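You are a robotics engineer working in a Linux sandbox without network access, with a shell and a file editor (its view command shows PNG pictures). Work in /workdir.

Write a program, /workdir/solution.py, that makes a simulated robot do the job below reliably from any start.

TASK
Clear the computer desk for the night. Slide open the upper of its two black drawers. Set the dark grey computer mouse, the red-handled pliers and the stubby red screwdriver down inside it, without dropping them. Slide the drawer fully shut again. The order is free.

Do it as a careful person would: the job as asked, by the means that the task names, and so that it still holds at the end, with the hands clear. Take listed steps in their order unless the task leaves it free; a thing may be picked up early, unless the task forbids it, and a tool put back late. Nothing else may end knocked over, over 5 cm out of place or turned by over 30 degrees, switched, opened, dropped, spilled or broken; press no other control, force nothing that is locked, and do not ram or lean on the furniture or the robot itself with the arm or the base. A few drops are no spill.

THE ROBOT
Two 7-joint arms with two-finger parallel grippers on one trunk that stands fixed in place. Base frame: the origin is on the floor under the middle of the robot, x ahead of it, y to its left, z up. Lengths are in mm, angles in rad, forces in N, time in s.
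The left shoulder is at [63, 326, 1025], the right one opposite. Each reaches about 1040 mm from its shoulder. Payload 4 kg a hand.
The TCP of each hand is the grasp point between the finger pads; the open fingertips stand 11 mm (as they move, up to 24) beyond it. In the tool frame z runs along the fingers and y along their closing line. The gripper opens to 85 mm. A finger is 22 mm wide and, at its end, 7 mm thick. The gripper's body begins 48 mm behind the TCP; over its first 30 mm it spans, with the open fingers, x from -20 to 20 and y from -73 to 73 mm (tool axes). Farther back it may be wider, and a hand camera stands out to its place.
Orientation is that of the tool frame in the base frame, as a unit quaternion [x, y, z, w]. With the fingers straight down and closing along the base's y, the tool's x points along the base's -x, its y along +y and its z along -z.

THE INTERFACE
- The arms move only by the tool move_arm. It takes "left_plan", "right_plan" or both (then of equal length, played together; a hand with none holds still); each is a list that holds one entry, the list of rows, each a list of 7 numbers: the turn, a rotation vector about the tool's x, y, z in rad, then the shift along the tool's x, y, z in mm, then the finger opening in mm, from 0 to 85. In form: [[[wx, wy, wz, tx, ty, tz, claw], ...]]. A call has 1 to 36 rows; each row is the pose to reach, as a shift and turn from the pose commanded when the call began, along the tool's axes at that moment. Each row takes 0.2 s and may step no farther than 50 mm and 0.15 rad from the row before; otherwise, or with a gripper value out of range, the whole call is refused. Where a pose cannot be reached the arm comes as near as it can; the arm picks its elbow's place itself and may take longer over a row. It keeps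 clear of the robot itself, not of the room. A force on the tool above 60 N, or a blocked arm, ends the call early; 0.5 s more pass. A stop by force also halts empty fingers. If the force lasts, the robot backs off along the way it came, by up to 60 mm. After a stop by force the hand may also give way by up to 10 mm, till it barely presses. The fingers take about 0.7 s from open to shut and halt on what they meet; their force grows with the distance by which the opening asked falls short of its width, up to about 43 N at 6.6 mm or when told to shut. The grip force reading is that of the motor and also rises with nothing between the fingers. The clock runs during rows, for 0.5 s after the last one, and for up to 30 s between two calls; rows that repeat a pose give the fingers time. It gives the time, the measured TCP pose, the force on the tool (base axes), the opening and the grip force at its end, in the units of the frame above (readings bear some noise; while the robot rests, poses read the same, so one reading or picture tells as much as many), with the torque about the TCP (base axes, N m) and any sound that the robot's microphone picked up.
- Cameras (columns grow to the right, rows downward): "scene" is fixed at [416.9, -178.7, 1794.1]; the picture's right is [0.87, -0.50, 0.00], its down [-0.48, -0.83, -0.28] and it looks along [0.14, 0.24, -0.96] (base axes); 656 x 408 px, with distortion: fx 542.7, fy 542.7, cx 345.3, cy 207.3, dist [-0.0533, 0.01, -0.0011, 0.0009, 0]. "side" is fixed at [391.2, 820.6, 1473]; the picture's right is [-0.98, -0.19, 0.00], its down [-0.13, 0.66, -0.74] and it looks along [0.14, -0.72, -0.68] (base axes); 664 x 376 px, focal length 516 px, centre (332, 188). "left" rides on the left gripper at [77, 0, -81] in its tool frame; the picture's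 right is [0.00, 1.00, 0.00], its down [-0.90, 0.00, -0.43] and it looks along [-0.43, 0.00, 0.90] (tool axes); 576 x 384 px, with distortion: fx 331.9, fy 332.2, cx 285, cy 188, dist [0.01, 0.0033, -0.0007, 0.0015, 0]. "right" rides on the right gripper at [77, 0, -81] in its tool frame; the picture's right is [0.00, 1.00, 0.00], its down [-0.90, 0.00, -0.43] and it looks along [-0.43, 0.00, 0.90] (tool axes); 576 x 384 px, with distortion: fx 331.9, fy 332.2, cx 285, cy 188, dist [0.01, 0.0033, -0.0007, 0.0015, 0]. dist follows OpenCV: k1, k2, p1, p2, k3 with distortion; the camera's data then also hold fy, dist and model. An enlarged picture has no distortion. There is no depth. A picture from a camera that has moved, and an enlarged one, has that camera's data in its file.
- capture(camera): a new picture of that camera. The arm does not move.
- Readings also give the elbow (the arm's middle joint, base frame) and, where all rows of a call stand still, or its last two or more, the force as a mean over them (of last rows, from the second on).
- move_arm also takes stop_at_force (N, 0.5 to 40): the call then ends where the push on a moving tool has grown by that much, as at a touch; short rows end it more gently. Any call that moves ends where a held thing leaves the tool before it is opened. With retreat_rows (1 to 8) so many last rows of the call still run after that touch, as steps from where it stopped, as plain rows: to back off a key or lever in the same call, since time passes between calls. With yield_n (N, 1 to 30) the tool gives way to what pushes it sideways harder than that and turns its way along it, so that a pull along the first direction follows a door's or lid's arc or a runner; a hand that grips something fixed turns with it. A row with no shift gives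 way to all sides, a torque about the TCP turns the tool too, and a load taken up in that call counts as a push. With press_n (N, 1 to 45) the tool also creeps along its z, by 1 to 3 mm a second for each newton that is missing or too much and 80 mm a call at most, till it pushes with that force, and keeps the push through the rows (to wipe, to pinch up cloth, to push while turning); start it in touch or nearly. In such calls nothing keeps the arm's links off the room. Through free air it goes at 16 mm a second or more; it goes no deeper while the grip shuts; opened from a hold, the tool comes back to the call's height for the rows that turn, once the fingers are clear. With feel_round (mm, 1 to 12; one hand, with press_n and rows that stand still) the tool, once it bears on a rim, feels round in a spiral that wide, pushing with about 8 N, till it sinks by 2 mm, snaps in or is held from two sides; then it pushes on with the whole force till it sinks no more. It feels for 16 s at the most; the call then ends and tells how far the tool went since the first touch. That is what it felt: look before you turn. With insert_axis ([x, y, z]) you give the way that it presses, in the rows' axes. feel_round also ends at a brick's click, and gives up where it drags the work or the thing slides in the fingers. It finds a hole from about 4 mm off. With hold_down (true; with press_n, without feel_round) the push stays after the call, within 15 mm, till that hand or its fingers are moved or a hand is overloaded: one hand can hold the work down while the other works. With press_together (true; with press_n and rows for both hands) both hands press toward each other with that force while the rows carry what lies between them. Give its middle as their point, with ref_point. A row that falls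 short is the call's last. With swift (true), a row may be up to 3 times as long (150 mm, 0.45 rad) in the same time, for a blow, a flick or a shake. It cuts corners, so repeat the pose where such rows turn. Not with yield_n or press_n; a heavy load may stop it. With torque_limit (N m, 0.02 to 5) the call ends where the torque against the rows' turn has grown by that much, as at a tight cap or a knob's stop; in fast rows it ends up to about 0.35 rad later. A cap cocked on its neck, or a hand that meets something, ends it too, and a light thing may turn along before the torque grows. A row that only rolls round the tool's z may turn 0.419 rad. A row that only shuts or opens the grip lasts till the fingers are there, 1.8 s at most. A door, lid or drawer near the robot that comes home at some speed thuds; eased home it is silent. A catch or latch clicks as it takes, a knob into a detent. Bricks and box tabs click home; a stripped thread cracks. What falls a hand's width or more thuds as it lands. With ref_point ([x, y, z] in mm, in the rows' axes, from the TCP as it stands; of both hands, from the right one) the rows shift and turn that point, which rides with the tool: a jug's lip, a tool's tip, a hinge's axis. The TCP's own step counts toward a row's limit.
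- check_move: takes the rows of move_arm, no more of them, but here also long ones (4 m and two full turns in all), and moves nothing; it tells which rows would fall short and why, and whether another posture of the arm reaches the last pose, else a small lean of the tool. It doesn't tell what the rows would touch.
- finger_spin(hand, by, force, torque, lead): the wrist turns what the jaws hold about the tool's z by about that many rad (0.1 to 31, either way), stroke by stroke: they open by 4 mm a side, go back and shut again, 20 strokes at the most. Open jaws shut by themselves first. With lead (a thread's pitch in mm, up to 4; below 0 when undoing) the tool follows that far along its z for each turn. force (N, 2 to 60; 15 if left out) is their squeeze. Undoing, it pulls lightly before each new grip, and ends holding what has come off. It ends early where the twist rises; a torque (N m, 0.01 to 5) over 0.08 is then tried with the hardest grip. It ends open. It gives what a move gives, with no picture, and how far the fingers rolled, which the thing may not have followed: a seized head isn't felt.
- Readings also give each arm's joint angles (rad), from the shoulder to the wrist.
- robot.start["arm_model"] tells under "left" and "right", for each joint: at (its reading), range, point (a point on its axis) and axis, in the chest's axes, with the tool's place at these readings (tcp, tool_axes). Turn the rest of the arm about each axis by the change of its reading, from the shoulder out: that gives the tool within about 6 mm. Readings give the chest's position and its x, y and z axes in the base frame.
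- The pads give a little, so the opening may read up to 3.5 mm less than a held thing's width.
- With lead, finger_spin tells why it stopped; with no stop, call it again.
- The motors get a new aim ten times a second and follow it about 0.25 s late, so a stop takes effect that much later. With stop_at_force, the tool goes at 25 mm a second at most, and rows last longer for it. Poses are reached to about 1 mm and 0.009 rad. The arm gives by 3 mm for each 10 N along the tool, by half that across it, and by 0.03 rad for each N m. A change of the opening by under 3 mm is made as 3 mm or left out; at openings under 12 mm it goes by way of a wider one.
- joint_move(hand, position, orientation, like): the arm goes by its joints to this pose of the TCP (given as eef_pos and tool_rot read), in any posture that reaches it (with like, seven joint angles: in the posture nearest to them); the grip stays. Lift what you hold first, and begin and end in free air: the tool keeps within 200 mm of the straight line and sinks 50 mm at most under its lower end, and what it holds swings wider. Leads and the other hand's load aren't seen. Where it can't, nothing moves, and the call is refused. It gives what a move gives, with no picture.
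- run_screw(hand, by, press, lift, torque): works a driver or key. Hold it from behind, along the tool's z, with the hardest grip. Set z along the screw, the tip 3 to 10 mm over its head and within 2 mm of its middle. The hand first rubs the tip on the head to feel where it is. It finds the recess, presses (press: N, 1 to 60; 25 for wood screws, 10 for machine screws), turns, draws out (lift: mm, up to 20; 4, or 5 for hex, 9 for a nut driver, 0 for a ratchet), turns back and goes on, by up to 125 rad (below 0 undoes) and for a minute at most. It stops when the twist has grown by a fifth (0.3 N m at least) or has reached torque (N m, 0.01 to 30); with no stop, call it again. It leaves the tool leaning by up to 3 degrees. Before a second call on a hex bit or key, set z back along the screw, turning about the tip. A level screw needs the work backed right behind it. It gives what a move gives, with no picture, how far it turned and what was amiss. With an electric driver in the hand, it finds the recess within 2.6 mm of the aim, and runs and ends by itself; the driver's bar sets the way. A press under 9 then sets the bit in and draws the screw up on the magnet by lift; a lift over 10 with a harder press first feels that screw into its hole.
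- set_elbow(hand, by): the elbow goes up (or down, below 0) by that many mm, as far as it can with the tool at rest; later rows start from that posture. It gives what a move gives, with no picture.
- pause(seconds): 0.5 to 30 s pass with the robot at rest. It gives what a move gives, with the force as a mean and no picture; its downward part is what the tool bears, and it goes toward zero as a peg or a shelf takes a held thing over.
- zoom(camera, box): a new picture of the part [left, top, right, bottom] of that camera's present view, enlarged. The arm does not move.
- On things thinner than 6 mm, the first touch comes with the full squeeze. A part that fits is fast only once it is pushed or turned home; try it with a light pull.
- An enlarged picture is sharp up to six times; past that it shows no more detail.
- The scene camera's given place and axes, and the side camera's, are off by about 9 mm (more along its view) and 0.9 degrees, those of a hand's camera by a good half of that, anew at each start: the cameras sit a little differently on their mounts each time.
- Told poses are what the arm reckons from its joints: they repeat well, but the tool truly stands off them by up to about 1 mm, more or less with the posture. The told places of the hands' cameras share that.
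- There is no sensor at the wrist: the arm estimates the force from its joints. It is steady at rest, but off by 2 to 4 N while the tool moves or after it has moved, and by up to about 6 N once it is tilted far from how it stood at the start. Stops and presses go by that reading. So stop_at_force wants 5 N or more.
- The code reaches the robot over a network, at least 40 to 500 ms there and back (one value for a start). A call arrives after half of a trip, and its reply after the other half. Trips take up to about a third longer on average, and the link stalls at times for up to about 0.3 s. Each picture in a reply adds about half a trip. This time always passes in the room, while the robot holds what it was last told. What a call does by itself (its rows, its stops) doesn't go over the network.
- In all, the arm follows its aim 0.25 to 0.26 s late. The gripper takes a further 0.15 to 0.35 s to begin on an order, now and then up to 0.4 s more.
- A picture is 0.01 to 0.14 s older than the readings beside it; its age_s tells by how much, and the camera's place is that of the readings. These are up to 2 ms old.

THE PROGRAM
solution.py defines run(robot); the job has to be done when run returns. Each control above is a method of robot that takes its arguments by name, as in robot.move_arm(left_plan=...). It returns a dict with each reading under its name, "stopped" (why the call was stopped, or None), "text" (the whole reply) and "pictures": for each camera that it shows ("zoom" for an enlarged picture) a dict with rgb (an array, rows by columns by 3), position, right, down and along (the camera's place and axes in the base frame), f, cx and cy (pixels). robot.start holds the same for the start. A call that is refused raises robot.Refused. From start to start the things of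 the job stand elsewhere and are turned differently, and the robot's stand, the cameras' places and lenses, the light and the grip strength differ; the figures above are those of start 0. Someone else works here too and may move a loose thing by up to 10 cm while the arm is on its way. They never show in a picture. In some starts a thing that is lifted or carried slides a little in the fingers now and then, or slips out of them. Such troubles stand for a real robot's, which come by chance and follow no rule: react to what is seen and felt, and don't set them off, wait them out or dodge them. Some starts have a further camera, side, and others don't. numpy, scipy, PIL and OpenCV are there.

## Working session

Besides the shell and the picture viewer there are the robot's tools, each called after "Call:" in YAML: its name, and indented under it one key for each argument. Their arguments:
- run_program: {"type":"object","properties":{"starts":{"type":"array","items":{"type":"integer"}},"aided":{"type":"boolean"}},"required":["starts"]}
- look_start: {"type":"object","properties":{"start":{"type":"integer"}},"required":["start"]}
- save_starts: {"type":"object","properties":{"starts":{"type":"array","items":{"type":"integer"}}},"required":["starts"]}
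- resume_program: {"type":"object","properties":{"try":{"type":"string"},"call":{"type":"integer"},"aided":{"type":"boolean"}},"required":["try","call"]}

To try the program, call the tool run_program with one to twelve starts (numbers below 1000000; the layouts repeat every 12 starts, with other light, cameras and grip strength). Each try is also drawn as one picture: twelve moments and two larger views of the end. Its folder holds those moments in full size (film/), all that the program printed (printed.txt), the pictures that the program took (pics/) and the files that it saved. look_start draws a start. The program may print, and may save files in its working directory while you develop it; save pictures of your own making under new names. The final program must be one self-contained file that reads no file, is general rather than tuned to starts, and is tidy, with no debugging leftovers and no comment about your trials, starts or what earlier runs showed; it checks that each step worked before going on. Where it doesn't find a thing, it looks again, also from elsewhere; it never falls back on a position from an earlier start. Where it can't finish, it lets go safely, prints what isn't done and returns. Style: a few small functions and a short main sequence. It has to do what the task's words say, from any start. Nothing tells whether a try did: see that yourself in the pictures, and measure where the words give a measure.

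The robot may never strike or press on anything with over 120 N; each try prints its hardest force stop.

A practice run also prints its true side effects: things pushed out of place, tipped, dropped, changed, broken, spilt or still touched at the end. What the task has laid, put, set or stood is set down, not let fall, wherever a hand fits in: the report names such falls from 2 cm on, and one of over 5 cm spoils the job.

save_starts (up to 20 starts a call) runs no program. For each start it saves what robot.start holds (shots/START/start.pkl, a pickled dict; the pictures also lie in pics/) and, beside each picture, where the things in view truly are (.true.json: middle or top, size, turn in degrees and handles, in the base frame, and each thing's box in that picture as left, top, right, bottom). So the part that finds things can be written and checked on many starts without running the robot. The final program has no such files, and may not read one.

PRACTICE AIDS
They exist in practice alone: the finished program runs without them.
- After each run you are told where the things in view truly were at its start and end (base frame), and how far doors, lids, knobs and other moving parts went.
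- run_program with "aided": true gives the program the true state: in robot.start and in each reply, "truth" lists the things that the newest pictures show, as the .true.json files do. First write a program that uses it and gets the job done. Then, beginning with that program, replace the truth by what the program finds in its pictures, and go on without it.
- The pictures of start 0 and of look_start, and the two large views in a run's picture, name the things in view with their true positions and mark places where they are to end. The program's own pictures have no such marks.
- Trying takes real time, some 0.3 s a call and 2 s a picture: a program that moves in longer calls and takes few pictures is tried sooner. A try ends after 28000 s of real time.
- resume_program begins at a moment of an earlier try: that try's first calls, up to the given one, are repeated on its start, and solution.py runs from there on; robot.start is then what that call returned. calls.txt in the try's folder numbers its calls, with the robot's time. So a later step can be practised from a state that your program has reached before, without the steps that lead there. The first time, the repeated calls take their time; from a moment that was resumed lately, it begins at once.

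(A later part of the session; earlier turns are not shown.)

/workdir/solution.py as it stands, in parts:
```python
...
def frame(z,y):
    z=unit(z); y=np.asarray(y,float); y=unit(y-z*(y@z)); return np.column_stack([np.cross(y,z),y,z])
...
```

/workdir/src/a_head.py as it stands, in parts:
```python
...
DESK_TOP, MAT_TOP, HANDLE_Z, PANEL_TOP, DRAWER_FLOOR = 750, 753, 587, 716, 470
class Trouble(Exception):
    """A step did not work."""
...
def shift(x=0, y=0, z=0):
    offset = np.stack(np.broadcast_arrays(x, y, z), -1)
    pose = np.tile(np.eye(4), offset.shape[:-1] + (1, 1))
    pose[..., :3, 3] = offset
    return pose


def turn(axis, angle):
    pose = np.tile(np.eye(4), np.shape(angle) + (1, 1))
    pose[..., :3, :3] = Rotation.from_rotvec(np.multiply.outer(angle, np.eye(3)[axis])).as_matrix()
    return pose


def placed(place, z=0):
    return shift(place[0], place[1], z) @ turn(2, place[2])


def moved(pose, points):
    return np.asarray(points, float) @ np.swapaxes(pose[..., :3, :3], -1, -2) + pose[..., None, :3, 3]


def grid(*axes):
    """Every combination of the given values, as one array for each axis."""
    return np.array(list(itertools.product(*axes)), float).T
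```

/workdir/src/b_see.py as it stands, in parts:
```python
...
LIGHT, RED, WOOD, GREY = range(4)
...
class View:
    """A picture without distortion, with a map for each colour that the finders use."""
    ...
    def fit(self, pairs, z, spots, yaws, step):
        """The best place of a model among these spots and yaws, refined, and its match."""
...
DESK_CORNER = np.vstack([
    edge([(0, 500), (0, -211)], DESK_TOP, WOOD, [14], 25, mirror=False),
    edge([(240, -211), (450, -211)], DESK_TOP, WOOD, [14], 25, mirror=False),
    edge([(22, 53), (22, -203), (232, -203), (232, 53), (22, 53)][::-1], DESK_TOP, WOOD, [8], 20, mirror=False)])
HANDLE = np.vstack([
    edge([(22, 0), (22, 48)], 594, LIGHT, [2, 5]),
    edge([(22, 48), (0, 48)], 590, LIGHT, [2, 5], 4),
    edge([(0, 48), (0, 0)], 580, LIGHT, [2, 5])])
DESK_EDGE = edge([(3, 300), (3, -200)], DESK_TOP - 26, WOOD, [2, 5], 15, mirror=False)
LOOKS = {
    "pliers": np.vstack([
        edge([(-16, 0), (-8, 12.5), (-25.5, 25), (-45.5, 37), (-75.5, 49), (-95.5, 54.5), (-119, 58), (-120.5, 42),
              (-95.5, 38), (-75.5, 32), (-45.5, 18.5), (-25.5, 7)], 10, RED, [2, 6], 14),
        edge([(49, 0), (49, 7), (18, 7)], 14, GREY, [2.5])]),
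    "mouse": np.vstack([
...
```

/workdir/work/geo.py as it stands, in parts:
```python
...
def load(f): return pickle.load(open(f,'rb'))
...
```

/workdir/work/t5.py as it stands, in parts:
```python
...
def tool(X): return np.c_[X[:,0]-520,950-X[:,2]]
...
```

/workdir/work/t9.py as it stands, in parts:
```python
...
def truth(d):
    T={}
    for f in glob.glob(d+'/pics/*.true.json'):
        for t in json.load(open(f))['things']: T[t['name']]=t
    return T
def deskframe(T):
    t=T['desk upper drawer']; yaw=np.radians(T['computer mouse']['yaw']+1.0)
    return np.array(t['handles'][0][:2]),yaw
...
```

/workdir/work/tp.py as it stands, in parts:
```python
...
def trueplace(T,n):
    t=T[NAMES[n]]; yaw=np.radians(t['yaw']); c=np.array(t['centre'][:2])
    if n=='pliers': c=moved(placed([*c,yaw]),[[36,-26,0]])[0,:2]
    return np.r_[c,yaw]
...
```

```bash
cd /workdir; cat > src/c_arm.py <<'E'

# ---------------------------------------------------------------- moving

UPPER_ARM, FOREARM, WRIST_TO_TCP = 421, 314, 310
HOME_POSTURE = [0, 0.3, 0, 1.6, 0, 0.8, 0]
DOWN = turn(0, np.pi)


def between(start, end, shares):
    """Poses on the straight way from one pose to another."""
    poses = shift(*(start[:3, 3] + np.outer(shares, end[:3, 3] - start[:3, 3])).T)
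    swing = Rotation.from_matrix(start[:3, :3].T @ end[:3, :3]).as_rotvec()
    poses[:, :3, :3] = start[:3, :3] @ Rotation.from_rotvec(np.outer(shares, swing)).as_matrix()
    return poses


def apart(start, end):
    """The distance and the angle between two poses."""
    return np.linalg.norm(end[:3, 3] - start[:3, 3]), Rotation.from_matrix(start[:3, :3].T @ end[:3, :3]).magnitude()


class Arm:
    """One arm with its gripper and its camera."""

    def __init__(self, robot, side):
        self.robot, self.side, self.claw, self.parked = robot, side, 85, False
        base = robot.start["arm_model"][side]["point"][0]
        self.shoulder = np.array(robot.start["chest position"]) + [base[0], base[1], 0]
        outward = turn(2, 0.4 * np.sign(base[1]))
        self.home = shift(*self.shoulder) @ outward @ shift(490) @ turn(1, -0.4) @ DOWN
        self.note(robot.start)
        self.mount_error = mount_error(robot.start["pictures"][side], self.pose)[0]

    def note(self, reply):
        self.pose = shift(*reply[self.side + "_eef_pos"])
        self.pose[:3, :3] = Rotation.from_quat(reply[self.side + "_tool_rot"]).as_matrix()
        self.width = reply[self.side + "_grip_width"]
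        return reply["stopped"]

    def plan(self, poses):
        steps = np.linalg.inv(self.pose) @ np.array(poses)
        turns = Rotation.from_matrix(steps[:, :3, :3]).as_rotvec()
        return {self.side + "_plan": [np.column_stack([turns, steps[:, :3, 3], [self.claw] * len(steps)]).tolist()]}

    def reaches(self, path):
        """Whether the robot can follow these poses from the present posture."""
        return "fall short" not in self.robot.check_move(**self.plan(path))["text"]

    def go(self, goal, step=45, **options):
        """Move straight to a pose, easing in and out."""
        distance, angle = apart(self.pose, goal)
        count = int(1.6 * max(distance / step, angle / 0.14)) + 1
        if count > 36:
            self.go(between(self.pose, goal, [0.5])[0], step, **options)
            return self.go(goal, step, **options)
        shares = (1 - np.cos(np.linspace(0, np.pi, count + 1)[1:])) / 2
        self.parked = False
        stopped = self.note(self.robot.move_arm(**self.plan(between(self.pose, goal, shares)), **options))
        if stopped or apart(self.pose, goal)[0] > 15:
            raise Trouble(stopped or f"the {self.side} hand fell short")

    def feel(self, goal, force):
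        """Move slowly toward a pose until something pushes back; tell how far it still is."""
        count = min(36, int(apart(self.pose, goal)[0] / 3) + 1)
        poses = between(self.pose, goal, np.linspace(0, 1, count + 1)[1:])
        self.note(self.robot.move_arm(**self.plan(poses), stop_at_force=force))
        return apart(self.pose, goal)[0]

    def grip(self, claw):
        """Set the fingers and tell their opening."""
        self.claw = claw
        self.note(self.robot.move_arm(**{self.side + "_plan": [[[0, 0, 0, 0, 0, 0, claw]] * 4]}))
        return self.width

    def go_home(self):
        quaternion = Rotation.from_matrix(self.home[:3, :3]).as_quat()
        self.note(self.robot.joint_move(hand=self.side, position=self.home[:3, 3].tolist(),
                                        orientation=quaternion.tolist(), like=HOME_POSTURE))
        self.parked = True

    def look(self):
        picture = self.robot.capture(camera=self.side)["pictures"][self.side]
        return View(picture, self.pose[:3, :3] @ self.mount_error)

    def forearm(self, poses):
        """The elbow (taken as high as it goes), the wrist and the reach to spare at each pose."""
        wrist = poses[..., :3, 3] - WRIST_TO_TCP * poses[..., :3, 2]
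        length = np.linalg.norm(wrist - self.shoulder, axis=-1, keepdims=True)
        out = (wrist - self.shoulder) / length
        up = ([0, 0, 1] - out * out[..., 2:]) / np.sqrt(1.0001 - out[..., 2:] ** 2)
        along = (length ** 2 + UPPER_ARM ** 2 - FOREARM ** 2) / (2 * length)
        elbow = self.shoulder + along * out + np.sqrt(np.maximum(UPPER_ARM ** 2 - along ** 2, 0)) * up
        bend = np.arccos(np.clip(((wrist - elbow) * poses[..., :3, 2]).sum(-1) / FOREARM, -1, 1))
        return elbow, wrist, np.min([724 - length[..., 0], length[..., 0] - 300, 100 * (1.95 - bend)], axis=0)

E
cat > src/d_plan.py <<'E'

# ---------------------------------------------------------------- planning

# Boxes (x from, x to, y from, y to, z from, z to) in the frames of the desk, the drawer and the robot.
FURNITURE = [
    (3, 600, -212, 870, 720, MAT_TOP),  # desk top
    (3, 600, -212, -188, 0, 720),  # side panel
    (20, 600, 172, 870, 0, 720),  # cabinet wall and keyboard tray
    (36, 240, 74, 570, 750, 784),  # keyboard
    (110, 470, 90, 570, 750, 803),  # leads
    (380, 600, -15, 570, 750, 1300),  # monitor
    (180, 600, 560, 870, 750, 1300),  # computer
    (-200, 900, -1500, -520, 0, 900)]  # workbench
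DRAWER = [(22, 40, -186, 186, 452, PANEL_TOP), (40, 500, 156, 170, 452, 607), (40, 500, -170, -156, 452, 607),
          (492, 510, -170, 170, 452, 607)]
STAND = [(-90, 172, -462, 462, 700, 742), (-50, 120, -80, 80, 0, 700)]

# Balls (x, y, z, radius) that fill each thing, in its own frame.
BODIES = {
    "pliers": np.array([(-4, 0, 9, 11), (10, 0, 9, 11), (26, 0, 9, 8), (42, 0, 9, 8)] + [
        (x, side * y, 10, 9) for side in (1, -1)
        for x, y in ((-20, 14), (-33, 21), (-46, 28), (-61, 35), (-77, 41), (-95, 46), (-113, 49))], float),
    "mouse": np.array([(-24, 0, 10, 26), (-5, 0, 10, 27), (14, 0, 9, 25), (30, 0, 7, 21)], float),
    "screwdriver": np.array([(-30, 0, 17, 18), (-17, 0, 17, 17), (-2, 0, 17, 14), (18, 0, 17, 4), (31, 0, 17, 4),
                             (44, 0, 17, 4)], float)}

# Where a thing can be gripped: place on it, height, width, finger opening, sideways tilt that it bears, cost.
SITES = {
    "pliers": [((4, 0, 0), 9, 21, 44, 0.10, 0),
               ((-55, 32, -0.45), 10, 16, 34, 0.14, 1.2), ((-55, -32, 0.45), 10, 16, 34, 0.14, 1.2)],
    "mouse": [((-4, 0, 0), 12, 54, 78, 0.10, 0)],
    "screwdriver": [((-22, 0, 0), 17, 35, 56, 0.35, 0), ((22, 0, 0), 17, 6, 24, 0.6, 1.5)]}


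def fingertip(claw):
    """How far the fingertips stand beyond the TCP at this opening."""
    return 57.15 * np.sqrt(1 - (claw / 114.3 - 0.094) ** 2) - 32.4


def hand_balls(claw):
    """Balls (x, y, z, radius) that fill the hand and the wrist, in the tool frame."""
    y, tip = claw / 2, fingertip(claw)
    half = [(x, y + 4, tip - back, 5) for x in (-6, 6) for back in (5, 17, 29)]
    half += [(0, y + 16, tip - 52, 19), (0, 45 + 0.28 * y, -75, 20), (58, 30, -155, 25)]
    middle = [(0, 0, -80, 33), (81, 0, -102, 22), (55, 0, -120, 15), (58, 0, -155, 25), (-40, 0, -96, 20),
              (-40, 0, -112, 20), (0, 0, -WRIST_TO_TCP, 55)] + [(0, 0, -z, 42) for z in range(115, 290, 35)]
    return np.vstack([half, np.multiply(half, [1, -1, 1, 1]), middle])


def moved_balls(pose, balls):
    return np.column_stack([moved(pose, balls[:, :3]), balls[:, 3]])


def box_gaps(points, frame, boxes):
    """The distance from each point to the nearest of the boxes."""
    points = np.float32(moved(np.linalg.inv(frame), points))
    return np.min([np.linalg.norm(points - np.clip(points, box[::2], box[1::2]), axis=-1)
                   for box in np.float32(boxes)], axis=0)


class Room:
    """What is known of the desk, the drawer's opening and the things."""

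    def __init__(self, desk):
        self.desk, self.opening, self.on_desk, self.in_drawer = desk, 0, {}, {}

    def drawer(self, opening=None):
        return self.desk @ shift(-(self.opening if opening is None else opening))

    def margin(self, arm, poses, balls, opening=None, without=None):
        """The room to spare at each pose, for the arm and for balls that ride on its tool.

        Small balls, such as the finger pads, are meant to come close, so their gaps count threefold.
        """
        elbow, wrist, reach = arm.forearm(poses)
        forearm = np.stack([wrist + share * (elbow - wrist) for share in (0.25, 0.5, 0.75, 1)], -2)
        points = np.concatenate([moved(poses, balls[:, :3]), forearm], -2)
        radii = np.append(balls[:, 3], [55] * 4)
        gaps = np.minimum(box_gaps(points, self.desk, FURNITURE), box_gaps(points, self.drawer(opening), DRAWER))
        gaps = np.minimum(gaps, box_gaps(points, np.eye(4), STAND))
        things = {**self.on_desk, **{name: self.drawer(opening) @ pose for name, pose in self.in_drawer.items()}}
        for name in things.keys() - {without}:
            for ball in moved_balls(things[name], BODIES[name]):
                gaps = np.minimum(gaps, np.linalg.norm(points - ball[:3], axis=-1) - ball[3])
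        return np.minimum(((gaps - radii) * np.where(radii <= 5, 3, 1)).min(-1), reach)

    def routes(self, arm, goal):
        """Clear ways from the arm's pose to a goal: straight, or over ever higher levels."""
        balls = hand_balls(arm.claw)
        needed = min(10, self.margin(arm, np.array([arm.pose, goal]), balls).min() - 2)
        for level in (0, 800, 880, 960, 1040):
            path = [shift(z=max(0, level - pose[2, 3])) @ pose for pose in (arm.pose, goal)]
            path = [pose for pose, end in zip(path, (arm.pose, goal)) if pose[2, 3] > end[2, 3]] + [goal]
            legs = [between(start, end, np.linspace(0, 1, 20)) for start, end in zip([arm.pose] + path, path)]
            if self.margin(arm, np.concatenate(legs), balls).min() >= needed:
                yield path


def tightness(margin, wish=16):
    """A cost that is nil with room to spare and endless with none."""
    return np.where(margin > 0, 2 * np.maximum(1 - margin / wish, 0) ** 2, np.inf)


def cheapest(costs, count):
    return [k for k in np.argsort(costs)[:count] if np.isfinite(costs[k])]


def holds(site, clearance):
    """Tool poses in a thing's frame that grip it at a site, the same without sideways tilt, and their costs."""
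    place, height, width, claw, bearable_roll, cost = site
    flip, pitch, roll = grid((0, np.pi), np.radians(np.arange(0, 61, 3)), np.radians(np.arange(-45, 46, 3)))
    lean = turn(1, -pitch) @ DOWN
    rise_x, rise_y, rise_z = np.abs((turn(0, roll) @ lean)[:, 2, :3]).T
    corner = np.max([fingertip(gap) * rise_z + (gap / 2 + 7) * rise_y for gap in (width, claw)], axis=0)
    above_site = clearance + corner + 11 * rise_x - height
    bite = fingertip(width) * rise_z + 11 * rise_x - above_site
    across = np.minimum(np.maximum(bite, 0) / (rise_x + 1e-6), 22) / 2 - 11
    lean = lean @ shift(-across, 0, -(above_site + across * rise_x) / rise_z)
    at_site = placed(place, height) @ turn(2, flip)
    costs = cost + (pitch / 0.8) ** 2 + (roll / bearable_roll) ** 2 + np.maximum(12 - bite, 0) / 6
    return at_site @ turn(0, roll) @ lean, at_site @ lean, np.where((bite > 3) & (abs(roll) < 2.5 * bearable_roll), costs, np.inf)


def grasps(room, arms, name):
    """Ways to take a thing off the desk, best first."""
    found = []
    for arm, site in itertools.product(arms, SITES[name]):
        tilted, level, costs = holds(site, 4.5 if name == "mouse" else 2.5)
        poses = room.on_desk[name] @ tilted
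        keep = np.flatnonzero(np.isfinite(costs) & (arm.forearm(poses)[2] > 0))
        approach = poses[keep, None] @ shift(z=[0, -15, -30, -60])
        margin = np.minimum(room.margin(arm, approach, hand_balls(site[3])).min(1),
                            room.margin(arm, approach[:, -1], hand_balls(85)))
        costs = costs[keep] + tightness(margin)
        found += [SimpleNamespace(cost=costs[k], arm=arm, hold=tilted[keep[k]], level=level[keep[k]],
                                  width=site[2], claw=site[3]) for k in cheapest(costs, 3)]
    return sorted(found, key=lambda grasp: grasp.cost)


def drops(room, view, name, grasp):
    """Ways down into the drawer, best first: the tool's poses over it, above its floor and at rest."""
    x, y, yaw, slant = grid(range(90, 420, 22), range(-130, 131, 20), np.radians(np.arange(0, 360, 12)), (0, 0.3, 0.6))
    body, arm = BODIES[name], grasp.arm
    spots = placed((x, y, yaw), DRAWER_FLOOR)
    inside = (np.abs(moved(spots, body[:, :3])[..., :2] - [266, 0]) + body[:, 3:] < [216, 146]).all((1, 2))
    rest = room.drawer() @ spots @ grasp.level
    swing = np.arccos(np.clip((room.drawer() @ spots)[:, :2, 0] @ room.on_desk[name][:2, 0], -1, 1))
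    feet = moved(room.drawer() @ spots, body[:, :3] * [1, 1, 0]).reshape(-1, 3)
    bare = np.concatenate([view.read(np.full(len(part), WOOD), part)[0] > 0.6 for part in np.array_split(feet, 40)])
    costs = 1.5 * (1 - bare.reshape(len(x), -1).mean(1)) + 0.3 * swing ** 2 + 0.5 * slant - abs(y) / 300
    keep = np.flatnonzero(inside & (arm.forearm(rest)[2] > 0))

    balls = np.vstack([hand_balls(grasp.claw), moved_balls(np.linalg.inv(grasp.level), body)])
    way_up = np.column_stack([-np.outer(slant, room.desk[:2, 0]), np.ones(len(x))])
    top, margin = CARRY_HEIGHT - DRAWER_FLOOR, np.full(len(x), np.inf)
    for height in (0, top, 250, 200, 150, 100, 50, 285, 225):
        poses = shift(*(height * way_up[keep]).T) @ rest[keep]
        margin[keep] = np.minimum(margin[keep], room.margin(arm, poses, balls, without=name))
        keep = keep[margin[keep] > 0]
    for k in keep[cheapest(costs[keep] + tightness(margin[keep], 22), 300)][::15]:
        yield [shift(*(height * way_up[k])) @ rest[k] for height in (top, 60, 0)]


def handle_grips():
    """Level tool poses that pinch the handle from above and below, in the drawer's frame, and their costs."""
    yaw, tilt, roll = grid(np.radians(np.arange(-42, 43, 6)), (0.07, 0.14, 0.21), (-np.pi / 2, np.pi / 2))
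    poses = shift(0, 0, HANDLE_Z) @ turn(2, yaw) @ turn(1, np.pi / 2 + tilt) @ turn(2, roll)
    lead = np.abs(poses[:, 0, :3]) @ [11, 14.5, fingertip(15)]
    return poses @ shift(z=(20 - lead) / poses[:, 0, 2]), (yaw / 0.5) ** 2 + (tilt / 0.2) ** 2


def panel_grips():
    """Tool poses that take the front panel by its top edge, in the drawer's frame, and their costs."""
    y, lean, flip = grid(range(-150, 151, 30), np.radians(np.arange(-40, 41, 10)), (-np.pi / 2, np.pi / 2))
    return shift(31, y, PANEL_TOP - 2) @ turn(0, lean) @ DOWN @ turn(2, flip), (y / 150) ** 2 + (lean / 0.6) ** 2

E
cat > src/e_job.py <<'E'

# ---------------------------------------------------------------- the job

CARRY_HEIGHT, AJAR, WIDE_OPEN = 815, 140, 350
SURE = 0.5


class Job:
    def __init__(self, robot):
        self.robot, self.arms = robot, [Arm(robot, "left"), Arm(robot, "right")]
        self.room = self.view = self.surveyor = None

    def park(self, arm):
        if arm.parked:
            return
        route = next((path for path in self.room.routes(arm, arm.home) if arm.reaches(path)), None)
        for pose in route or [shift(z=max(0, 930 - arm.pose[2, 3])) @ arm.pose]:
            arm.go(pose)
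        arm.go_home()

    def begin(self, options, task):
        """Take the first option (arm, path, ...) that the robot can follow and go to its path's start."""
        for option in itertools.islice(options, 30):
            arm, path = option[:2]
            self.park(self.arms[arm is self.arms[0]])
            for route in itertools.islice(self.room.routes(arm, path[0]), 2):
                if arm.reaches(route + path[1:]):
                    for pose in route:
                        arm.go(pose)
                    return option
        raise Trouble(f"found no way to {task}")

    def survey(self, y=-40):
        """Look at the desk and the drawer from above."""
        heading, back = grid((0, -0.25, 0.25), (-190, -150))
        poses = self.room.desk @ shift(back, y, 1040) @ turn(2, heading) @ turn(1, -0.87) @ DOWN
        arms = sorted(self.arms, key=lambda arm: (arm.parked, -arm.forearm(poses[0])[2]))
        options = ((arm, [pose]) for arm in arms for pose in poses if arm.forearm(pose)[2] > 20)
        self.view = self.begin(options, "look at the desk")[0].look()
        return self.view

    def find_desk(self):
        spots, yaws = grid(range(0, 1100, 15), range(-1000, 1000, 15)).T, np.radians(np.arange(-92, 93, 4))
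        place, match = View(self.robot.start["pictures"]["scene"]).fit(DESK_CORNER, 0, spots, yaws, 15)
        for arm in self.arms:
            arm.go_home()
        if match < SURE:
            raise Trouble("can't find the desk")
        self.room = Room(placed(place))
        view = self.survey()
        spots = place[:2] + grid(range(-48, 49, 3), range(-48, 49, 3)).T
        edge_place, edge_match = view.fit(DESK_EDGE, 0, spots, place[2] + np.radians(np.arange(-4, 4.1, 0.5)), 3)
        handle_place, match = view.fit(HANDLE, 0, spots, edge_place[2] + np.array([0, 0.002]), 3)
        print("desk", place, edge_place, edge_match, handle_place, match)
        if min(match, edge_match) < SURE:
            raise Trouble("can't find the drawer's handle")
        self.room.desk = placed(handle_place)

    def find_things(self, view):
        room = self.room
        spots = moved(room.desk, grid(range(10, 480, 6), range(-220, 400, 6), [0]).T)[:, :2]
        floor = moved(room.drawer(), grid(range(60, 480, 6), range(-150, 151, 6), [0]).T)[:, :2]
        yaws = np.radians(np.arange(0, 360, 8))
        for name, looks in LOOKS.items():
            place, match = view.fit(looks, MAT_TOP, spots, yaws, 6)
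            inner, inner_match = view.fit(looks, DRAWER_FLOOR + 5, floor, yaws, 6)
            print("find", name, place, match, inner, inner_match)
            if name not in room.in_drawer and match > SURE:
                room.on_desk[name] = placed(place, MAT_TOP)

    def slide(self, grips, width, goal):
        """Grip the drawer and slide it to the given opening."""
        room, (grips, costs), claw = self.room, grips, width + 24
        bulk = hand_balls(claw)[hand_balls(claw)[:, 3] > 5]
        options = []
        for arm in self.arms:
            margin = np.min([room.margin(arm, room.drawer(opening) @ grips @ shift(z=back), bulk, opening)
                             for opening in (room.opening, goal) for back in (0, -55)], axis=0)
            total = costs + tightness(margin, 30) + 0.2 * arm.parked
            options += [(total[k], arm, grips[k]) for k in cheapest(total, 10)]
        options = [(arm, [room.drawer(opening) @ grip @ shift(z=back) for opening, back in (
            (room.opening, -55), (room.opening, 0), (goal, 0), (goal, -55))], grip)
            for _, arm, grip in sorted(options, key=lambda option: option[0])]
        arm, path, grip = self.begin(options, "grip the drawer")
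        arm.grip(claw)
        arm.go(path[1] @ shift(z=-22))
        if abs(grip[2, 2]) < 0.5:
            arm.feel(path[1] @ shift(z=12), 7)
            print("touch", (np.linalg.inv(path[1]) @ arm.pose)[:3, 3])
            arm.go(arm.pose @ shift(z=-3.5))
        else:
            arm.feel(path[1], 8)
        if abs(arm.grip(0) - width) > 5:
            raise Trouble("missed the drawer")
        start, opening, out = arm.pose, room.opening, -room.desk[:3, 0]
        try:
            arm.go(shift(*out * (max(goal, 12) - opening)) @ start, 22, yield_n=10)
            if goal == 0:
                arm.feel(shift(*out * -30) @ arm.pose, 15)
        finally:
            room.opening = opening + (arm.pose - start)[:3, 3] @ out
        print("opening", room.opening, arm.width)
        if abs(arm.width - width) > 5:
            raise Trouble("lost the drawer")
        arm.grip(claw)
        arm.go(arm.pose @ shift(z=-55))
        arm.grip(85)

    def open_drawer(self):
        room = self.room
        corners = np.array([(22, y, 710) for y in range(-186, 187, 31)])
        widest = max(opening for opening in range(AJAR, WIDE_OPEN + 1, 5)
                     if box_gaps(moved(room.drawer(opening), corners), np.eye(4), STAND).min() > 15)
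        self.slide(handle_grips(), 15, AJAR)
        self.slide(panel_grips(), 18, widest)

    def shut_drawer(self):
        self.slide(panel_grips(), 18, AJAR)
        self.slide(handle_grips(), 15, 0)
        view, room = self.survey(), self.room
        spots = moved(room.desk, grid(range(-150, 10, 3), [0], [0]).T)[:, :2]
        place, match = view.fit(HANDLE, 0, spots, np.arctan2(room.desk[1, 0], room.desk[0, 0]) + np.array([0, 0.002]), 3)
        print("shut", moved(np.linalg.inv(room.desk), [[*place[:2], 0]]), match)

    def relocate(self, arm, name):
        """Look at a thing from close by and tell whether it still lies about where it was."""
        before = self.room.on_desk[name]
        spots = before[:2, 3] + grid(range(-130, 131, 5), range(-130, 131, 5)).T
        place, match = arm.look().fit(LOOKS[name], MAT_TOP, spots, np.radians(np.arange(0, 360, 8)), 5)
        print("relocate", name, place, match)
        if match < SURE:
            raise Trouble(f"lost sight of the {name}")
        self.room.on_desk[name] = placed(place, MAT_TOP)
        distance, angle = apart(before, self.room.on_desk[name])
        return distance < 12 and angle < 0.2

    def stow(self, name):
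        room = self.room

        def options():
            for grasp in grasps(room, self.arms, name):
                pose = room.on_desk[name] @ grasp.hold
                way = [pose @ shift(z=-130), pose, shift(z=CARRY_HEIGHT - MAT_TOP) @ pose]
                for drop in itertools.islice(drops(room, self.view, name, grasp), 6):
                    yield grasp.arm, way + drop, grasp

        arm, path, grasp = self.begin(options(), f"move the {name}")
        print("plan", name, arm.side, grasp.cost, grasp.width, grasp.hold[:3, 2], (np.linalg.inv(room.drawer()) @ path[-1])[:3, 2:].T)
        for back in (-60, -35):
            if not self.relocate(arm, name):
                raise Trouble(f"the {name} has moved")
            pose = room.on_desk[name] @ grasp.hold
            if back == -35:
                arm.grip(grasp.claw)
            arm.go(pose @ shift(z=back))
        if arm.feel(pose, 8) > 5:
            raise Trouble(f"something is in the way at the {name}")
        if abs(arm.grip(0) - grasp.width) > 6:
            raise Trouble(f"missed the {name}")
        arm.go(shift(z=CARRY_HEIGHT - MAT_TOP) @ pose, 25)
        arm.look()
        over, low, rest = path[-3:]
        arm.go(over, 35)
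        arm.go(low, 35)
        print("touch", arm.feel(between(low, rest, [1.2])[0], 6), arm.width, arm.pose[2, 3] - rest[2, 3])
        arm.look()
        arm.grip(grasp.claw)
        room.in_drawer[name] = np.linalg.inv(room.drawer()) @ arm.pose @ np.linalg.inv(grasp.level)
        del room.on_desk[name]
        arm.go(low, 25)
        arm.look()
        arm.go(over)
        arm.grip(85)


def run(robot):
    job = Job(robot)
    job.find_desk()
    job.find_things(job.view)
    job.open_drawer()
    for name in LOOKS:
        job.find_things(job.survey())
        job.stow(name)
    job.find_things(job.survey())
    job.shut_drawer()
    for arm in job.arms:
        job.park(arm)
E
cat > src/z_dev.py <<'E'


# ---- development wrapper
_run = run
class _Log:
    def __init__(s, robot): s._r = robot; s.start = robot.start; s.Refused = robot.Refused; s.n = 0
    def __getattr__(s, k):
        f = getattr(s._r, k)
        def g(**kw):
            s.n += 1
            r = f(**kw)
            side = kw.get('hand') or ('left' if 'left_plan' in kw else 'right')
            if k in ('move_arm', 'joint_move'):
                o = {a: b for a, b in kw.items() if a in ('stop_at_force', 'yield_n', 'press_n')}
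                extra = [l for l in r['text'].split('\n') if not l.startswith(('left', 'right', 't:', 'chest', 'stopped'))]
                print(f"  #{s.n} {k[:4]} {side[0]} t={r['t']:.0f} p={np.round(r[side+'_eef_pos']).astype(int).tolist()} F={r[side+'_ft_force']} w={r[side+'_grip_width']} g={r[side+'_grasp_force']} q={np.round(r[side+'_joint angles'],1).tolist()} {o or ''} {(r['stopped'] or '')[:110]} {extra or ''}")
            elif k == 'check_move':
                if 'fall short' in r['text']: print(f"  #{s.n} check", r['text'][:220])
            else:
                print(f"  #{s.n} {k} {kw}")
                import pickle
                for c, p in r['pictures'].items():
                    pickle.dump(dict(pic=p, truth=r.get('truth'), arms={a.side: (a.pose, a.mount_error) for a in _ARMS}), open(f'c{s.n:03d}_{c}.pkl', 'wb'))
            return r
        return g
_ARMS = []
_init = Arm.__init__
def _init2(self, *a):
    _init(self, *a); _ARMS.append(self); print('mount', self.side, self.mount_error)
Arm.__init__ = _init2
def run(robot):
    np.set_printoptions(precision=2, suppress=True, linewidth=200)
    import time; t = time.process_time()
    try: _run(_Log(robot))
    finally:
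        print('cpu', time.process_time() - t); print('.\n' * 700)
E
cat > build.sh <<'E'
#!/bin/bash
cd /workdir; cat src/a_head.py src/b_see.py src/c_arm.py src/d_plan.py src/e_job.py > clean.py
if [ "$1" = clean ]; then cp clean.py solution.py; else cat clean.py src/z_dev.py > solution.py; fi
python3 -m py_compile solution.py && wc -l clean.py
E
chmod +x build.sh; sed -i "s/; print('.\\\\n' \* 700)//" src/z_dev.py; tail -3 src/z_dev.py; ./build.sh
cat > work/plan_test.py <<'E'
import sys,glob,time; sys.path.insert(0,'work')
from tp import truth,deskframe,load,trueplace
exec(open('clean.py').read())
np.set_printoptions(precision=2,suppress=True,linewidth=200)
class R: pass
class V:
    def read(s,c,p): return np.ones((1,len(p)))
mount_error=lambda *a:(np.zeros(3),1)
for i in map(int,sys.argv[1:]):
    d=f'shots/{i}'; r=R(); r.start=load(d+'/start.pkl'); T=truth(d); o,yaw=deskframe(T)
    arms=[Arm(r,'left'),Arm(r,'right')]; room=Room(placed([*o,yaw]))
    room.on_desk={n:placed(trueplace(T,n),753) for n in LOOKS}; room.opening=315 if i==7 else 350
    for n in LOOKS:
        t=time.time(); G=grasps(room,arms,n)
        if not G: print(i,n,'NO GRASP'); del room.on_desk[n]; continue
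        g=G[0]; t1=time.time(); D=next(drops(room,V(),n,g),None)
        s=f'{i} {n[:5]} {g.arm.side[0]} c={g.cost:.2f} w={g.width} tilt={np.degrees(np.arccos(-g.hold[2,2])):.0f} roll={np.degrees(np.arcsin(g.hold[2,1])):.0f} {t1-t:.1f}s {time.time()-t1:.1f}s'
        if D is None: print(s,'NO DROP')
        else:
            P=np.linalg.inv(room.drawer())@D[2]; room.in_drawer[n]=P@np.linalg.inv(g.level)
            print(s,'rest',P[:3,3].round(),'z',P[:3,2],'slant %.1f'%(np.linalg.norm((D[0]-D[2])[:2,3])/345))
        del room.on_desk[n]
E
python3 work/plan_test.py 0 1 3 7 8 9 10
```

```text
    try: _run(_Log(robot))
    finally:
        print('cpu', time.process_time() - t)
612 clean.py
0 plier l c=1.26 w=21 tilt=27 roll=0 0.1s 1.2s rest [264. -70. 499.] z [ 0.44 -0.09 -0.89] slant 0.0
0 mouse l c=1.02 w=54 tilt=24 roll=0 0.0s 0.9s rest [214.  66. 498.] z [ 0.37  0.17 -0.91] slant 0.0
0 screw r c=0.91 w=35 tilt=42 roll=-3 0.1s 0.5s rest [323.  53. 499.] z [ 0.65  0.14 -0.74] slant 0.3
1 plier l c=1.76 w=21 tilt=42 roll=0 0.1s 0.5s rest [284. -87. 498.] z [ 0.54 -0.39 -0.74] slant 0.0
1 mouse r c=1.27 w=54 tilt=33 roll=0 0.0s 0.4s rest [258.  85. 498.] z [ 0.44  0.32 -0.84] slant 0.0
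1 screw r c=0.71 w=35 tilt=36 roll=-3 0.1s 0.4s rest [301.   7. 499.] z [ 0.57 -0.12 -0.81] slant 0.0
3 plier l c=2.09 w=21 tilt=48 roll=0 0.1s 0.4s rest [348. -87. 497.] z [ 0.68 -0.3  -0.67] slant 0.3
3 mouse r c=1.10 w=54 tilt=27 roll=0 0.0s 0.7s rest [236.  66. 498.] z [ 0.41  0.18 -0.89] slant 0.0
3 screwdriver NO GRASP
7 plier l c=1.02 w=21 tilt=15 roll=0 0.1s 0.7s rest [169. -50. 499.] z [ 0.26 -0.   -0.97] slant 0.0
7 mouse l c=0.75 w=54 tilt=0 roll=0 0.0s 1.0s rest [152.  50. 495.] z [ 0. -0. -1.] slant 0.0
7 screw l c=0.00 w=35 tilt=0 roll=0 0.2s 0.7s rest [248.  77. 496.] z [-0.  0. -1.] slant 0.0
8 plier l c=1.76 w=21 tilt=42 roll=0 0.1s 0.5s rest [284. -87. 498.] z [ 0.54 -0.39 -0.74] slant 0.0
8 mouse r c=1.27 w=54 tilt=33 roll=0 0.0s 0.4s rest [258.  85. 498.] z [ 0.44  0.32 -0.84] slant 0.0
8 screw l c=1.75 w=35 tilt=60 roll=-3 0.0s 0.3s rest [374. -73. 495.] z [ 0.7  -0.51 -0.5 ] slant 0.6
9 plier l c=1.64 w=21 tilt=39 roll=0 0.1s 0.7s rest [285. -87. 498.] z [ 0.51 -0.37 -0.78] slant 0.0
9 mouse l c=1.27 w=54 tilt=33 roll=0 0.0s 0.6s rest [258.  85. 498.] z [ 0.44  0.32 -0.84] slant 0.0
9 screw r c=3.86 w=6 tilt=35 roll=33 0.0s 0.4s rest [153.  44. 508.] z [ 0.02  0.21 -0.98] slant 0.0
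10 plier l c=1.43 w=21 tilt=33 roll=0 0.1s 0.9s rest [242. -88. 499.] z [ 0.44 -0.32 -0.84] slant 0.0
10 mouse r c=0.96 w=54 tilt=21 roll=0 0.0s 0.7s rest [257.  66. 498.] z [ 0.33  0.15 -0.93] slant 0.0
10 screw r c=2.43 w=35 tilt=24 roll=21 0.1s 0.7s rest [125.  65. 507.] z [-0.1   0.18 -0.98] slant 0.0
```

```bash
cd /workdir && cat build.sh && cat src/a_head.py src/b_see.py
```

```text
#!/bin/bash
cd /workdir; cat src/a_head.py src/b_see.py src/c_arm.py src/d_plan.py src/e_job.py > clean.py
if [ "$1" = clean ]; then cp clean.py solution.py; else cat clean.py src/z_dev.py > solution.py; fi
python3 -m py_compile solution.py && wc -l clean.py
"""Put the mouse, the pliers and the screwdriver into the desk's upper drawer.

Lengths are in mm. A place is (x, y, yaw) in the base frame, a pose is a 4 x 4 matrix.
The desk's frame stands on the floor under the shut upper handle, with x into the desk.
"""
import itertools
from types import SimpleNamespace

import cv2
import numpy as np
from scipy.spatial.transform import Rotation

DESK_TOP, MAT_TOP, HANDLE_Z, PANEL_TOP, DRAWER_FLOOR = 750, 753, 587, 716, 470


class Trouble(Exception):
    """A step did not work."""


# ---------------------------------------------------------------- geometry

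def shift(x=0, y=0, z=0):
    offset = np.stack(np.broadcast_arrays(x, y, z), -1)
    pose = np.tile(np.eye(4), offset.shape[:-1] + (1, 1))
    pose[..., :3, 3] = offset
    return pose


def turn(axis, angle):
    pose = np.tile(np.eye(4), np.shape(angle) + (1, 1))
    pose[..., :3, :3] = Rotation.from_rotvec(np.multiply.outer(angle, np.eye(3)[axis])).as_matrix()
    return pose


def placed(place, z=0):
    return shift(place[0], place[1], z) @ turn(2, place[2])


def moved(pose, points):
    return np.asarray(points, float) @ np.swapaxes(pose[..., :3, :3], -1, -2) + pose[..., None, :3, 3]


def grid(*axes):
    """Every combination of the given values, as one array for each axis."""
    return np.array(list(itertools.product(*axes)), float).T


# ---------------------------------------------------------------- seeing

LIGHT, RED, WOOD, GREY = range(4)


def edge(line, z, colour, gaps, spacing=9, mirror=True):
    """Point pairs astride a line, rows of (inside, outside, colour); inside is on its left."""
    line, pairs = np.array(line, float), []
    for start, end in zip(line, line[1:]):
        length = np.linalg.norm(end - start)
        left = np.array([start[1] - end[1], end[0] - start[0]]) / length
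        count = max(1, round(length / spacing))
        for k, gap in itertools.product(range(count), gaps):
            point = start + (end - start) * (k + 0.5) / count
            pairs.append([*point + gap * left, z, *point - gap * left, z, colour])
    pairs = np.array(pairs)
    return np.vstack([pairs, pairs * [1, -1, 1, 1, -1, 1, 1]]) if mirror else pairs


class View:
    """A picture without distortion, with a map for each colour that the finders use."""

    def __init__(self, picture, mount_error=0):
        f, cx, cy = picture["f"], picture["cx"], picture["cy"]
        lens = np.array([[f, 0, cx], [0, picture.get("fy", f), cy], [0, 0, 1]])
        rgb = cv2.undistort(picture["rgb"], lens, np.array(picture.get("dist", np.zeros(5))))
        self.eye = picture["position"] + mount_error
        self.axes = np.array([picture["right"], picture["down"], picture["along"]])
        self.lens = lens @ self.axes
        red, green, blue = np.log(cv2.GaussianBlur(np.float32(rgb), (0, 0), 0.8) + 12).transpose(2, 0, 1)
        light, warm, yellow = (red + green + blue) / 3, red - green, green - blue
        tint = np.maximum(np.hypot(warm, yellow) - 0.12, 0)
        maps = [light / 0.6, np.maximum(warm - np.abs(yellow) - 0.08, 0) / 0.25,
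                np.maximum(yellow - 0.08, 0) / 0.15, (light - 5 * tint) / 0.4]
        self.maps = np.float32(maps)
        self.maps[:, [0, -1]] = self.maps[:, :, [0, -1]] = np.nan

    def read(self, colours, points, offsets=((0, 0, 0),)):
        """The colour maps at these points, a row for each offset; NaN outside the picture."""
        at = np.float32(self.lens @ (points - self.eye).T)[:, None] + np.float32(self.lens @ np.transpose(offsets))[..., None]
        rows, columns = self.maps.shape[1:]
        depth = np.maximum(at[2], 1)
        column, row = np.clip(at[0] / depth, 0, columns - 1), np.clip(at[1] / depth, 0, rows - 1)
        return cv2.remap(self.maps.reshape(-1, columns), column, row + np.float32(colours * rows),
                         cv2.INTER_LINEAR, borderMode=cv2.BORDER_REPLICATE)

    def match(self, pairs, pose, offsets):
        """How well the pairs show their contrast, from -1 to 1, for each offset of the pose."""
        inside, outside = (self.read(pairs[:, 6], moved(pose, pairs[:, k:k + 3]), offsets) for k in (0, 3))
        contrast = np.tanh(inside - outside)
        seen = np.isfinite(contrast).sum(1)
        return np.nansum(contrast, 1) / np.maximum(seen, 0.8 * len(pairs))

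    def fit(self, pairs, z, spots, yaws, step):
        """The best place of a model among these spots and yaws, refined, and its match."""
        def best(spots, yaws):
            offsets = np.column_stack([spots, np.full(len(spots), z)])
            scores = [self.match(pairs, turn(2, yaw), offsets) for yaw in yaws]
            return sorted(((s.max(), *spots[s.argmax()], yaw) for s, yaw in zip(scores, yaws)), reverse=True)

        def refined(score, x, y, yaw):
            for scale in (0.5, 0.25, 0.12, 0.06):
                near = np.arange(-2, 3) * scale
                score, x, y, yaw = best(grid(x + near * step, y + near * step).T, yaw + near * (yaws[1] - yaws[0]))[0]
            return score, x, y, yaw

        score, *place = max(refined(*found) for found in best(spots, yaws)[:5])
        return np.array(place), score


def mount_error(picture, tool):
    """How far a hand's camera sits from its told place (tool axes), by the open pads' light sides."""
    outline = [(-26.5, 44), (8.3, 44), (8.3, 49.3), (-26.5, 49.3), (-26.5, 44)]
    pads = np.vstack([edge(outline[k:k + 2], -11, LIGHT, [0.7], 1.5 if k % 2 else 6) for k in range(4)])
    view, error = View(picture), np.zeros(3)
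    for step, count in (((1, 1, 2), 13), ((0.25, 0.25, 0.5), 5)):
        near = np.arange(-count, count + 1)
        errors = error + grid(near, near, near).T * step @ view.axes
        scores = view.match(pads, tool @ turn(1, -np.pi / 2), -errors)
        error = errors[scores.argmax()]
    return error @ tool[:3, :3], scores.max()


DESK_CORNER = np.vstack([
    edge([(0, 500), (0, -211)], DESK_TOP, WOOD, [14], 25, mirror=False),
    edge([(240, -211), (450, -211)], DESK_TOP, WOOD, [14], 25, mirror=False),
    edge([(22, 53), (22, -203), (232, -203), (232, 53), (22, 53)][::-1], DESK_TOP, WOOD, [8], 20, mirror=False)])
HANDLE = np.vstack([
    edge([(22, 0), (22, 48)], 594, LIGHT, [2, 5]),
    edge([(22, 48), (0, 48)], 590, LIGHT, [2, 5], 4),
    edge([(0, 48), (0, 0)], 580, LIGHT, [2, 5])])
DESK_EDGE = edge([(3, 300), (3, -200)], DESK_TOP - 26, WOOD, [2, 5], 15, mirror=False)

LOOKS = {
    "pliers": np.vstack([
        edge([(-16, 0), (-8, 12.5), (-25.5, 25), (-45.5, 37), (-75.5, 49), (-95.5, 54.5), (-119, 58), (-120.5, 42),
              (-95.5, 38), (-75.5, 32), (-45.5, 18.5), (-25.5, 7)], 10, RED, [2, 6], 14),
        edge([(49, 0), (49, 7), (18, 7)], 14, GREY, [2.5])]),
    "mouse": np.vstack([
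        edge([(51, 0), (48, 9), (42, 16), (30, 22), (15, 25), (0, 26.5), (-15, 27), (-30, 24), (-42, 17), (-48, 10),
              (-51, 0)], 12, GREY, [3, 7], 14),
        edge([(35, 0), (35, 3.5), (23, 3.5), (23, 0)], 31, RED, [3], 5)]),
    "screwdriver": np.vstack([
        edge([(10, 0), (9, 13), (-5, 13.5), (-5, 0)], 16, RED, [2, 5], 6),
        edge([(-38, 0), (-38, 16.5), (-45, 13), (-47.5, 0)], 16, RED, [3], 6),
        edge([(-7, 14), (-25, 17.5), (-36, 17.5)], 16, GREY, [2, 5]),
        edge([(35, 2.7), (12, 2.7)], 16, GREY, [2.5], 8)])}
```

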